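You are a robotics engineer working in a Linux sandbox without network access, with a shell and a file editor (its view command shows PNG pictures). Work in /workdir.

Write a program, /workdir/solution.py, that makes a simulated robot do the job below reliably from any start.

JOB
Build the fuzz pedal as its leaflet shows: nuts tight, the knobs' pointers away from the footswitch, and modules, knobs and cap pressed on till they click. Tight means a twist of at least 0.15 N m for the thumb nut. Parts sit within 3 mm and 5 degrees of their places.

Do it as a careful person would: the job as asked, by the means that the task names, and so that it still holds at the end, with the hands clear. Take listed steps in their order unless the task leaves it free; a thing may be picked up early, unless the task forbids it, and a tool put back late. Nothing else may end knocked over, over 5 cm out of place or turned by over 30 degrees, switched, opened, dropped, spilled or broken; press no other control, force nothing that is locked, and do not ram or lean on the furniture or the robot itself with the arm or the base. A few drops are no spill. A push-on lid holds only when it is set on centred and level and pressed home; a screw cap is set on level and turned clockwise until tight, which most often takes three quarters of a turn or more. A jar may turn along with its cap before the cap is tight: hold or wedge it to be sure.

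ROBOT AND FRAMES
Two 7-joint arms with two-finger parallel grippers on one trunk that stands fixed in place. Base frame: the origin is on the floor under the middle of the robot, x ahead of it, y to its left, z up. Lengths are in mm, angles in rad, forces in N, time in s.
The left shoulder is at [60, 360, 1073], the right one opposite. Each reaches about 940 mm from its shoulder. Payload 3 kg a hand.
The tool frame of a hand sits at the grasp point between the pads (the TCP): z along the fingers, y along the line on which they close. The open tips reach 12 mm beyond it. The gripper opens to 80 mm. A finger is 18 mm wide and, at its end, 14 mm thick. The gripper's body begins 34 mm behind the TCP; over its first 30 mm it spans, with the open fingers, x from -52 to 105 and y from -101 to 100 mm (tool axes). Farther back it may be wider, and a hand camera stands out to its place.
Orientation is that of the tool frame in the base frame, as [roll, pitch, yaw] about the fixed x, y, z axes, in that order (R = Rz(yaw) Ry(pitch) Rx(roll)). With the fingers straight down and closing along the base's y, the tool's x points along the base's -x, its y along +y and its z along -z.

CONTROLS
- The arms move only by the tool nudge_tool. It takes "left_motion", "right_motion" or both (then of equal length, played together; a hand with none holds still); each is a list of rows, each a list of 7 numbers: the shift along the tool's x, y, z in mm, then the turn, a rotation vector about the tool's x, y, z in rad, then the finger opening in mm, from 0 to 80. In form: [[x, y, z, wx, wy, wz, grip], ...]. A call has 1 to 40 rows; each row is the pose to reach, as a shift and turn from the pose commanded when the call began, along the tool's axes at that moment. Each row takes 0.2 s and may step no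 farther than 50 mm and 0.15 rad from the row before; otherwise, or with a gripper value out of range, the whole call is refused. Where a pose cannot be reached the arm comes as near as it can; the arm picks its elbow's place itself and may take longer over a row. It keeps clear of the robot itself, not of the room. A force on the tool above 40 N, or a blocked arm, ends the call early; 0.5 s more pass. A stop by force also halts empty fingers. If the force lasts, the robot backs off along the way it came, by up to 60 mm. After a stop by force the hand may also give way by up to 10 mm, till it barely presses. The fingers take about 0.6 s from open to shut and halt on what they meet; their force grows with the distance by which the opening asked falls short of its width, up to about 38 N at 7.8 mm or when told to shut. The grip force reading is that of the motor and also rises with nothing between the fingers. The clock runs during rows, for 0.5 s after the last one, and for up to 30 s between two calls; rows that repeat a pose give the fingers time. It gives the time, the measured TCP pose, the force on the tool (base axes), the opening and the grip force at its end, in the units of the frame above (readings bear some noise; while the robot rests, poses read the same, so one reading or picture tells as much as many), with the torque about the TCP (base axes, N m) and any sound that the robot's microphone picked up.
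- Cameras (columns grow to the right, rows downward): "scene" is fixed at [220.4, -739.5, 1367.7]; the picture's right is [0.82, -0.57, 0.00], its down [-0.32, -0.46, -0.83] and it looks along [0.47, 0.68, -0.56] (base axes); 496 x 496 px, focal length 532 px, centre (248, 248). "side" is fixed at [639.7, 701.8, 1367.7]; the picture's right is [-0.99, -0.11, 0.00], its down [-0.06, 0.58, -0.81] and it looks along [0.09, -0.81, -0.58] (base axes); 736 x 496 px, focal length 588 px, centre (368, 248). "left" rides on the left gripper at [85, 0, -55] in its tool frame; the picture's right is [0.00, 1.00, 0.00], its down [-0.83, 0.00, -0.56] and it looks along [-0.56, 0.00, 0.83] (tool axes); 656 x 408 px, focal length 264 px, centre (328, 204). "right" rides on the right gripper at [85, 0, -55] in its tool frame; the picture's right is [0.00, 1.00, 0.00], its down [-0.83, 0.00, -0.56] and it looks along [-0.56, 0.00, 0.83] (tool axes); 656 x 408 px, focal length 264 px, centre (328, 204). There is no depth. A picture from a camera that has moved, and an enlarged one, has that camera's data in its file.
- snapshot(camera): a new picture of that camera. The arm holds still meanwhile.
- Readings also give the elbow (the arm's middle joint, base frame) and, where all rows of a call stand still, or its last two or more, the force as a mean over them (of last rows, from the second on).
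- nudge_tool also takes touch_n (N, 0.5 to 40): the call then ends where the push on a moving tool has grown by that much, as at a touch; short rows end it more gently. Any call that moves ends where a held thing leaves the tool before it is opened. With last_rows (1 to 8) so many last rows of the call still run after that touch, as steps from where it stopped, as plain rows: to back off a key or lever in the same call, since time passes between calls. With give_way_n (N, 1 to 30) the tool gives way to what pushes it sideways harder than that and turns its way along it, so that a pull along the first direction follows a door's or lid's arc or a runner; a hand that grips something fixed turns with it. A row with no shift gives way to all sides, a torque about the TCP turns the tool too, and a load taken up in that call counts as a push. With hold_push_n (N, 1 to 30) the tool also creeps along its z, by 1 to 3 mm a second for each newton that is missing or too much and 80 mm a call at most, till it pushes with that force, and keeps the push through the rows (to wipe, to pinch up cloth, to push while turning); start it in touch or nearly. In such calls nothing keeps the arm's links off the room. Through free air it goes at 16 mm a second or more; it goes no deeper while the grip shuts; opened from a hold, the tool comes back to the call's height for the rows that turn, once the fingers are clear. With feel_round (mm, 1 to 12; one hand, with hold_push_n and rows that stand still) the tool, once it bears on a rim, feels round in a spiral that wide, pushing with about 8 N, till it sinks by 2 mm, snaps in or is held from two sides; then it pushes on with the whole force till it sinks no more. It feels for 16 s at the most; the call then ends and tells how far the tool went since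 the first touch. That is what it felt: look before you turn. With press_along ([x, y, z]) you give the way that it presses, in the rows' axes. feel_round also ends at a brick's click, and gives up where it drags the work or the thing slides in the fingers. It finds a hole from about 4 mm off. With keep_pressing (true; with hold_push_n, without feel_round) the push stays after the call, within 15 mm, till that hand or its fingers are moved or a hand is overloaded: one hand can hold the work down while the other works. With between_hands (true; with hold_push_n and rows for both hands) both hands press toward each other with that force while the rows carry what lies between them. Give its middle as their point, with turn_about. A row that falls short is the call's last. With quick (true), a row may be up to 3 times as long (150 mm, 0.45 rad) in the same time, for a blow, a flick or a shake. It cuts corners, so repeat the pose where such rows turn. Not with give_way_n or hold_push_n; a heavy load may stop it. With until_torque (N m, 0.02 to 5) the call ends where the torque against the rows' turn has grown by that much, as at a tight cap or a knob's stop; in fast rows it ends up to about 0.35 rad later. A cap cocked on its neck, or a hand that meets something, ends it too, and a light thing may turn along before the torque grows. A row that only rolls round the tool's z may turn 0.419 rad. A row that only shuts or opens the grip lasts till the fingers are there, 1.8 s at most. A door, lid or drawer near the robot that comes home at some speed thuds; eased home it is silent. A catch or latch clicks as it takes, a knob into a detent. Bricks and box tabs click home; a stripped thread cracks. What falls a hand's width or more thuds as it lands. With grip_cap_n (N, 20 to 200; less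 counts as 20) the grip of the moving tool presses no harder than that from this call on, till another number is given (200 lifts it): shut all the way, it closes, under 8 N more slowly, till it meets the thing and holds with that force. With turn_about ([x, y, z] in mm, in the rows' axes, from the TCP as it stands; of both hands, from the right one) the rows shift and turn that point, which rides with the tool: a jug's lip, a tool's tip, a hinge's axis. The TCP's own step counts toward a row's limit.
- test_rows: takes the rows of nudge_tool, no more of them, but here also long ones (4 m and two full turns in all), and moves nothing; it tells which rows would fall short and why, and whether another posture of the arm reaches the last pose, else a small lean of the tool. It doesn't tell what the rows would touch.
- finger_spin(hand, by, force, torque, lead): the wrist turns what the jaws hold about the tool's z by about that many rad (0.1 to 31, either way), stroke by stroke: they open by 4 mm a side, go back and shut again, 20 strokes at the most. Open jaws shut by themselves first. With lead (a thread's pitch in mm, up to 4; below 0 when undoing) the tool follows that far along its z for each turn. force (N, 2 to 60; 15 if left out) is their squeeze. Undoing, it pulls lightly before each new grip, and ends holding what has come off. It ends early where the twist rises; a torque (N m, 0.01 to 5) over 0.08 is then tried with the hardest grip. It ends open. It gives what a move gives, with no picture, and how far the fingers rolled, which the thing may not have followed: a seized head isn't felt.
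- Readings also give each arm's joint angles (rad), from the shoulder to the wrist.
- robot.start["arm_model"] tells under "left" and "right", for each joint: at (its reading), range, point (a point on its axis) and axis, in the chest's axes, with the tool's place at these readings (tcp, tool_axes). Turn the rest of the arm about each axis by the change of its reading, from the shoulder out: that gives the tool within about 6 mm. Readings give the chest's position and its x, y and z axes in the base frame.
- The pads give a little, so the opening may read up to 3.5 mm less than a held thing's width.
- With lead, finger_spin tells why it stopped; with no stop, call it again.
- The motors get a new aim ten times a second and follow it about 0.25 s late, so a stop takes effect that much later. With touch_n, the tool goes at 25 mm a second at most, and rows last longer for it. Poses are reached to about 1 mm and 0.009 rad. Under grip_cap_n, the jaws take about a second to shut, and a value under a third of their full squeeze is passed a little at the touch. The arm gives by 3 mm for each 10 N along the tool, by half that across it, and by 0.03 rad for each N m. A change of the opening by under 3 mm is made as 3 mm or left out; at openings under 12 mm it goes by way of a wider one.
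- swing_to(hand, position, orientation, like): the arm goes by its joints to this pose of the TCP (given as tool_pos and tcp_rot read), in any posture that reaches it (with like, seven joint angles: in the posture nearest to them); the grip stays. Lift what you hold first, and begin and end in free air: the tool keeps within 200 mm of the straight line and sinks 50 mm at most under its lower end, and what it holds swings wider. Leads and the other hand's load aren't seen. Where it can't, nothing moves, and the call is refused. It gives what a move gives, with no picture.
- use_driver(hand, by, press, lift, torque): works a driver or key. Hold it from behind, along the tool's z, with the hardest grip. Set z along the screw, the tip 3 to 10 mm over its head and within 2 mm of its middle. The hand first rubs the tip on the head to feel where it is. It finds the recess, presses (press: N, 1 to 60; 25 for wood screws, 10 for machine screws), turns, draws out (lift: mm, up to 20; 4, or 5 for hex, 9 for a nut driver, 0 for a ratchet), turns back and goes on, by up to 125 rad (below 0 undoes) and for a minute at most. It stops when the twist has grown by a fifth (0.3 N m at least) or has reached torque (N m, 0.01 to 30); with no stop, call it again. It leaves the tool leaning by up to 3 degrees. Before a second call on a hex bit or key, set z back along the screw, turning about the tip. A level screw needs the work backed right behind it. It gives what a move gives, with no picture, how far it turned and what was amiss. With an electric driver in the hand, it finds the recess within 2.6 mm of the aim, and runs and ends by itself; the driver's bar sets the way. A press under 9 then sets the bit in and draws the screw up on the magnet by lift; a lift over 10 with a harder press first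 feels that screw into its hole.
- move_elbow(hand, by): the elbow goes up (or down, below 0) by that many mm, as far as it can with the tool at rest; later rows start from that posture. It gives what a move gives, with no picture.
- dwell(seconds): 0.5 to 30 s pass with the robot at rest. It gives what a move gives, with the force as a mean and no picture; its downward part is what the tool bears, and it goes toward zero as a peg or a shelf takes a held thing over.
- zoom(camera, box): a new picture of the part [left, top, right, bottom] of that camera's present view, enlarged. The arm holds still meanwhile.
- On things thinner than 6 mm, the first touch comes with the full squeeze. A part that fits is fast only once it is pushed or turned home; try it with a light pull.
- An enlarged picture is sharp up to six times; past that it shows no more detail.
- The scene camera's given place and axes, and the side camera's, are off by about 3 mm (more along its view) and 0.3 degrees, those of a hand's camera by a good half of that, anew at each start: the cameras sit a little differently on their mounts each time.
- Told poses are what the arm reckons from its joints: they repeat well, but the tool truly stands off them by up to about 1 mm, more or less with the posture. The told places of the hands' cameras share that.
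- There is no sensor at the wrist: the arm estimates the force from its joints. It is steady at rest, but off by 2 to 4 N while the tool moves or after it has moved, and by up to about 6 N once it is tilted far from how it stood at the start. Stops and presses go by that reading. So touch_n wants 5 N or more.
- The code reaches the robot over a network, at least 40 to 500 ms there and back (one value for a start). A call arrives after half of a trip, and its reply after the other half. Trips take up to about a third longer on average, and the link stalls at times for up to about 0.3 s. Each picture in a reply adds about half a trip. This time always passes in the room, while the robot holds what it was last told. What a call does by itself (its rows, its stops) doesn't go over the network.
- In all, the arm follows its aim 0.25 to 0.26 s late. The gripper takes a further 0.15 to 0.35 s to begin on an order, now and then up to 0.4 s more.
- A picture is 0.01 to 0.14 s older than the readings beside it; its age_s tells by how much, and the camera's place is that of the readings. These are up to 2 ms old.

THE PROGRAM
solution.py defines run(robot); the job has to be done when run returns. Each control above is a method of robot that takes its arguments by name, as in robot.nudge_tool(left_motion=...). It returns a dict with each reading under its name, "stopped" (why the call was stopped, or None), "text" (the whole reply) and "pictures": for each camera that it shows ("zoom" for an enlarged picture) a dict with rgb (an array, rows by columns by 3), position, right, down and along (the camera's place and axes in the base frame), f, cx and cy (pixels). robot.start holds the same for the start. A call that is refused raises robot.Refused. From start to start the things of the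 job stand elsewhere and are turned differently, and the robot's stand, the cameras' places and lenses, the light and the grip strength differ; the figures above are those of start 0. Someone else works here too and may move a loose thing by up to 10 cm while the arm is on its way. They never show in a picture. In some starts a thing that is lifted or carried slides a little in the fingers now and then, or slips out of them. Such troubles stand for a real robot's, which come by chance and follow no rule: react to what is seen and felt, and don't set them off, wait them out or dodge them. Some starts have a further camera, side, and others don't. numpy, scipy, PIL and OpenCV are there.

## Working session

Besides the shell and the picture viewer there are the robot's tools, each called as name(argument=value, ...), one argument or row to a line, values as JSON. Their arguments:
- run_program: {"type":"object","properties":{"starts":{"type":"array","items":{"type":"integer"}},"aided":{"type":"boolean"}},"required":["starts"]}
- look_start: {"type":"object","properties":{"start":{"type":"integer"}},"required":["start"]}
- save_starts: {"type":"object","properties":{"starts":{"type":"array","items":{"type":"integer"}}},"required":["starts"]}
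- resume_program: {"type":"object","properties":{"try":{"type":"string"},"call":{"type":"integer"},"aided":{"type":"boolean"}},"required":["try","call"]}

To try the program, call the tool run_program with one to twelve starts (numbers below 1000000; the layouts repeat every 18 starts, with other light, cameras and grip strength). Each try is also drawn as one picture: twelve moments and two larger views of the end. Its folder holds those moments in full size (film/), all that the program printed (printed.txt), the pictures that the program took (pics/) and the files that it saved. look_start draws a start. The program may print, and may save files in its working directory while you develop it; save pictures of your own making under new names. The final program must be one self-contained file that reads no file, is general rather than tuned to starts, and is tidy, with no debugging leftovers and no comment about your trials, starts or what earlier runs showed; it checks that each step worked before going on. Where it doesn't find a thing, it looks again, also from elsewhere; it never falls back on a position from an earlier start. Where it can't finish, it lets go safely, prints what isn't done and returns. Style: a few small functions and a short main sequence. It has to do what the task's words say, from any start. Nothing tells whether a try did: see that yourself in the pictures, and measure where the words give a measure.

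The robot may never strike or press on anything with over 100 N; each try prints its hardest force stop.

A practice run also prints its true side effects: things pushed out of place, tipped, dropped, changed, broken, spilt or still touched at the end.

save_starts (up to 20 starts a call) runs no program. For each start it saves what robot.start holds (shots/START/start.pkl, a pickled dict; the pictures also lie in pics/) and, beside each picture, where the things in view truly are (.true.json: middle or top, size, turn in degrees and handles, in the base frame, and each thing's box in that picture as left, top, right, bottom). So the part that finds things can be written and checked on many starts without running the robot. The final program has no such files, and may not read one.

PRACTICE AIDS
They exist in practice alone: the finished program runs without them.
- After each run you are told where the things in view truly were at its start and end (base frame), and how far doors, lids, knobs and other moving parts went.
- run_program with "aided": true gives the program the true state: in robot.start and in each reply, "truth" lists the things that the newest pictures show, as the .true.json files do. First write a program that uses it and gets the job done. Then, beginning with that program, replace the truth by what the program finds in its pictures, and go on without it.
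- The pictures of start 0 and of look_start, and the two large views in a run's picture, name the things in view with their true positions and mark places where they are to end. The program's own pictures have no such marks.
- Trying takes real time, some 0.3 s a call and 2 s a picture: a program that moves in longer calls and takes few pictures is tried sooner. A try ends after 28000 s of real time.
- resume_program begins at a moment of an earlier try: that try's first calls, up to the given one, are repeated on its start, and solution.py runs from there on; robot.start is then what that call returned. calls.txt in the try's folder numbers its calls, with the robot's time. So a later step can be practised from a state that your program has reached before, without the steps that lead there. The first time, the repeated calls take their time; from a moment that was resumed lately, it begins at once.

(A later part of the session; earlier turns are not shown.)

run_program(
  starts=[66,75,61,63,72,74],
  aided=true,
)

```text
start 66: the program ran to its end; ended at 1456 s after 649 calls; force stops 0; side effects: none; picture: runs/059_start66/film.png
truly, at the start (base frame, mm): nine volt battery middle [627.0, 233.0, 757.0], turned 57.0 degrees; circuit board middle [839.0, 177.0, 778.0], turned 53.0 degrees; pedal lid middle [823.0, -309.0, 767.0], turned -90.0 degrees; red clipping module middle [641.0, 67.0, 754.0], turned -20.0 degrees; yellow clipping module middle [615.0, 184.0, 754.0], turned 107.0 degrees; thumb nut middle [861.0, 57.0, 754.0], turned -41.0 degrees; thumb nut middle [815.0, -200.0, 754.0], turned 0.0 degrees; pedal knob middle [608.0, -29.0, 756.0], turned -137.0 degrees; pedal knob middle [663.0, -100.0, 756.0], turned -57.0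 degrees; pedal knob middle [712.0, -410.0, 756.0], turned 23.0 degrees; footswitch cap middle [718.0, -147.0, 754.0], turned -123.0 degrees; pedal board middle [753.0, -64.0, 748.0], turned -90.0 degrees; pedal case middle [808.0, -64.0, 776.0], turned -90.0 degrees
truly, at the end (base frame, mm): nine volt battery middle [777.0, -27.0, 763.0], turned -89.0 degrees; circuit board middle [808.0, -64.0, 782.0], turned -89.0 degrees; pedal lid middle [808.0, -64.0, 798.0], turned -90.0 degrees; red clipping module middle [823.0, -43.0, 771.0], turned -89.0 degrees; yellow clipping module middle [823.0, -85.0, 771.0], turned -89.0 degrees; thumb nut middle [810.0, -125.0, 797.0], turned 147.0 degrees; thumb nut middle [809.0, -4.0, 797.0], turned -29.0 degrees; pedal knob middle [846.0, -22.0, 801.0], turned -89.0 degrees; pedal knob middle [847.0, -64.0, 801.0], turned -90.0 degrees; pedal knob middle [847.0, -106.0, 801.0], turned -90.0 degrees; footswitch cap middle [770.0, -65.0, 801.0], turned -85.0 degrees
153 TROUBLE the left hand did not get where it was to go attempt>mount>put_in>insert>travel>rise>go>required
545 TROUBLE the knob is not where it was attempt>mount>put_in>fetch>take>approach>look
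real 1664s

start 75: the program ran to its end; ended at 1097 s after 602 calls; force stops 0; side effects: none; picture: runs/059_start75/film.png
truly, at the start (base frame, mm): nine volt battery middle [698.0, 376.0, 757.0], turned -147.0 degrees; circuit board middle [854.0, 343.0, 775.0], turned -135.0 degrees; pedal lid middle [817.0, -184.0, 767.0], turned 37.0 degrees; red clipping module middle [630.0, 139.0, 754.0], turned 81.0 degrees; yellow clipping module middle [727.0, 262.0, 754.0], turned 64.0 degrees; thumb nut middle [711.0, -30.0, 754.0], turned 177.0 degrees; thumb nut middle [612.0, -92.0, 754.0], turned 177.0 degrees; pedal knob middle [619.0, -160.0, 756.0], turned 164.0 degrees; pedal knob middle [643.0, -196.0, 756.0], turned 103.0 degrees; pedal knob middle [642.0, -288.0, 756.0], turned 94.0 degrees; footswitch cap middle [611.0, -7.0, 754.0], turned -132.0 degrees; pedal board middle [753.0, 36.0, 748.0], turned -90.0 degrees; pedal case middle [808.0, 36.0, 776.0], turned -90.0 degrees
truly, at the end (base frame, mm): nine volt battery middle [777.0, 74.0, 763.0], turned -90.0 degrees; circuit board middle [808.0, 36.0, 782.0], turned -90.0 degrees; pedal lid middle [807.0, 36.0, 798.0], turned -90.0 degrees; red clipping module middle [822.0, 57.0, 771.0], turned -90.0 degrees; yellow clipping module middle [823.0, 15.0, 771.0], turned -91.0 degrees; thumb nut middle [809.0, -24.0, 797.0], turned -161.0 degrees; thumb nut middle [808.0, 97.0, 797.0], turned 163.0 degrees; pedal knob middle [846.0, 78.0, 801.0], turned -90.0 degrees; pedal knob middle [847.0, -6.0, 801.0], turned -91.0 degrees; pedal knob middle [846.0, 36.0, 801.0], turned -90.0 degrees; footswitch cap middle [769.0, 36.0, 801.0], turned -166.0 degrees
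223 TROUBLE the left hand did not get where it was to go attempt>mount>put_in>insert>travel>go>required
real 1370s

start 61: the program ran to its end; ended at 1174 s after 615 calls; force stops 1, the hardest at 40 N; side effects: none; picture: runs/059_start61/film.png
truly, at the start (base frame, mm): nine volt battery middle [749.0, 367.0, 757.0], turned -31.0 degrees; circuit board middle [898.0, 339.0, 776.0], turned 3.0 degrees; pedal lid middle [640.0, 94.0, 759.0], turned -173.0 degrees; red clipping module middle [873.0, 230.0, 754.0], turned 71.0 degrees; yellow clipping module middle [678.0, -2.0, 754.0], turned 53.0 degrees; thumb nut middle [617.0, -111.0, 754.0], turned 166.0 degrees; thumb nut middle [600.0, 380.0, 754.0], turned -8.0 degrees; pedal knob middle [869.0, -29.0, 756.0], turned 91.0 degrees; pedal knob middle [718.0, -3.0, 756.0], turned 127.0 degrees; pedal knob middle [752.0, -245.0, 756.0], turned 179.0 degrees; footswitch cap middle [632.0, -34.0, 754.0], turned -31.0 degrees; pedal board middle [753.0, 86.0, 748.0], turned -90.0 degrees; pedal case middle [808.0, 86.0, 776.0], turned -90.0 degrees
truly, at the end (base frame, mm): nine volt battery middle [776.0, 124.0, 763.0], turned -89.0 degrees; circuit board middle [807.0, 86.0, 782.0], turned -90.0 degrees; pedal lid middle [807.0, 86.0, 798.0], turned -90.0 degrees; red clipping module middle [822.0, 107.0, 771.0], turned -90.0 degrees; yellow clipping module middle [822.0, 65.0, 771.0], turned -90.0 degrees; thumb nut middle [808.0, 147.0, 797.0], turned 158.0 degrees; thumb nut middle [808.0, 26.0, 797.0], turned -74.0 degrees; pedal knob middle [846.0, 44.0, 801.0], turned -88.0 degrees; pedal knob middle [846.0, 128.0, 801.0], turned -89.0 degrees; pedal knob middle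 [846.0, 86.0, 801.0], turned -88.0 degrees; footswitch cap middle [769.0, 86.0, 801.0], turned 24.0 degrees
real 1399s

start 63: the program ran to its end; ended at 1110 s after 598 calls; force stops 1, the hardest at 40 N; side effects: none; picture: runs/059_start63/film.png
truly, at the start (base frame, mm): nine volt battery middle [661.0, 270.0, 757.0], turned 98.0 degrees; circuit board middle [780.0, 296.0, 770.0], turned 13.0 degrees; pedal lid middle [823.0, -309.0, 767.0], turned -90.0 degrees; red clipping module middle [854.0, 97.0, 754.0], turned 66.0 degrees; yellow clipping module middle [635.0, -108.0, 754.0], turned -20.0 degrees; thumb nut middle [600.0, 272.0, 754.0], turned -46.0 degrees; thumb nut middle [759.0, -207.0, 754.0], turned -98.0 degrees; pedal knob middle [687.0, -193.0, 756.0], turned -53.0 degrees; pedal knob middle [620.0, -218.0, 756.0], turned -27.0 degrees; pedal knob middle [697.0, -453.0, 749.0], turned 180.0 degrees; footswitch cap middle [842.0, 42.0, 754.0], turned 5.0 degrees; pedal board middle [753.0, -64.0, 748.0], turned -90.0 degrees; pedal case middle [808.0, -64.0, 776.0], turned -90.0 degrees
truly, at the end (base frame, mm): nine volt battery middle [777.0, -28.0, 763.0], turned -90.0 degrees; circuit board middle [809.0, -64.0, 782.0], turned -90.0 degrees; pedal lid middle [808.0, -64.0, 798.0], turned -90.0 degrees; red clipping module middle [824.0, -43.0, 771.0], turned 89.0 degrees; yellow clipping module middle [823.0, -85.0, 771.0], turned 90.0 degrees; thumb nut middle [809.0, -125.0, 797.0], turned -117.0 degrees; thumb nut middle [809.0, -4.0, 797.0], turned -127.0 degrees; pedal knob middle [848.0, -23.0, 801.0], turned -91.0 degrees; pedal knob middle [847.0, -65.0, 801.0], turned -91.0 degrees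; pedal knob middle [847.0, -107.0, 801.0], turned -91.0 degrees; footswitch cap middle [770.0, -64.0, 801.0], turned -118.0 degrees
real 1407s

start 72: the program ran to its end; ended at 1026 s after 487 calls; force stops 0; side effects: none; picture: runs/059_start72/film.png
truly, at the start (base frame, mm): nine volt battery middle [709.0, 253.0, 757.0], turned 131.0 degrees; circuit board middle [882.0, 211.0, 774.0], turned 151.0 degrees; pedal lid middle [879.0, -302.0, 765.0], turned 85.0 degrees; red clipping module middle [639.0, 119.0, 754.0], turned -80.0 degrees; yellow clipping module middle [719.0, -163.0, 754.0], turned 115.0 degrees; thumb nut middle [609.0, -64.0, 754.0], turned -122.0 degrees; thumb nut middle [705.0, -345.0, 754.0], turned -27.0 degrees; pedal knob middle [633.0, -171.0, 756.0], turned -54.0 degrees; pedal knob middle [773.0, -227.0, 756.0], turned 81.0 degrees; pedal knob middle [737.0, -481.0, 756.0], turned -42.0 degrees; footswitch cap middle [621.0, -1.0, 754.0], turned 114.0 degrees; pedal board middle [753.0, -114.0, 748.0], turned -90.0 degrees; pedal case middle [808.0, -114.0, 776.0], turned -90.0 degrees
truly, at the end (base frame, mm): nine volt battery middle [778.0, -77.0, 763.0], turned -90.0 degrees; circuit board middle [810.0, -114.0, 782.0], turned -90.0 degrees; pedal lid middle [808.0, -114.0, 798.0], turned -90.0 degrees; red clipping module middle [825.0, -93.0, 771.0], turned 90.0 degrees; yellow clipping module middle [825.0, -135.0, 771.0], turned -90.0 degrees; thumb nut middle [811.0, -174.0, 797.0], turned -167.0 degrees; thumb nut middle [811.0, -53.0, 797.0], turned -23.0 degrees; pedal knob middle [849.0, -72.0, 801.0], turned -89.0 degrees; pedal knob middle [849.0, -114.0, 801.0], turned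 -89.0 degrees; pedal knob middle [849.0, -156.0, 801.0], turned -89.0 degrees; footswitch cap middle [772.0, -114.0, 801.0], turned -68.0 degrees
real 1236s

start 74: the program ran to its end; ended at 1261 s after 559 calls; force stops 1, the hardest at 40 N; side effects: none; picture: runs/059_start74/film.png
truly, at the start (base frame, mm): nine volt battery middle [641.0, 305.0, 757.0], turned 154.0 degrees; circuit board middle [788.0, 346.0, 770.0], turned 110.0 degrees; pedal lid middle [823.0, -259.0, 767.0], turned -90.0 degrees; red clipping module middle [635.0, 156.0, 754.0], turned -32.0 degrees; yellow clipping module middle [751.0, 203.0, 754.0], turned 68.0 degrees; thumb nut middle [684.0, -250.0, 754.0], turned 94.0 degrees; thumb nut middle [620.0, -59.0, 754.0], turned 123.0 degrees; pedal knob middle [610.0, -124.0, 756.0], turned -173.0 degrees; pedal knob middle [719.0, -140.0, 756.0], turned 163.0 degrees; pedal knob middle [734.0, -379.0, 756.0], turned -146.0 degrees; footswitch cap middle [612.0, -351.0, 754.0], turned -56.0 degrees; pedal board middle [753.0, -14.0, 748.0], turned -90.0 degrees; pedal case middle [808.0, -14.0, 776.0], turned -90.0 degrees
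truly, at the end (base frame, mm): nine volt battery middle [777.0, 21.0, 763.0], turned -90.0 degrees; circuit board middle [809.0, -16.0, 782.0], turned -90.0 degrees; pedal lid middle [808.0, -15.0, 798.0], turned -90.0 degrees; red clipping module middle [824.0, 5.0, 771.0], turned 90.0 degrees; yellow clipping module middle [824.0, -37.0, 771.0], turned -91.0 degrees; thumb nut middle [809.0, 44.0, 797.0], turned 83.0 degrees; thumb nut middle [809.0, -77.0, 797.0], turned 137.0 degrees; pedal knob middle [848.0, -16.0, 801.0], turned -89.0 degrees; pedal knob middle [848.0, -58.0, 801.0], turned -91.0 degrees; pedal knob middle [848.0, 26.0, 801.0], turned -91.0 degrees; footswitch cap middle [771.0, -16.0, 801.0], turned -34.0 degrees
43 TROUBLE the left hand did not get where it was to go attempt>draw_pedal_near>shift_pedal>move_aside>put_down>travel>go>required
105 TROUBLE the left hand did not get where it was to go attempt>mount>put_in>insert>travel>rise>go>required
real 1484s
```

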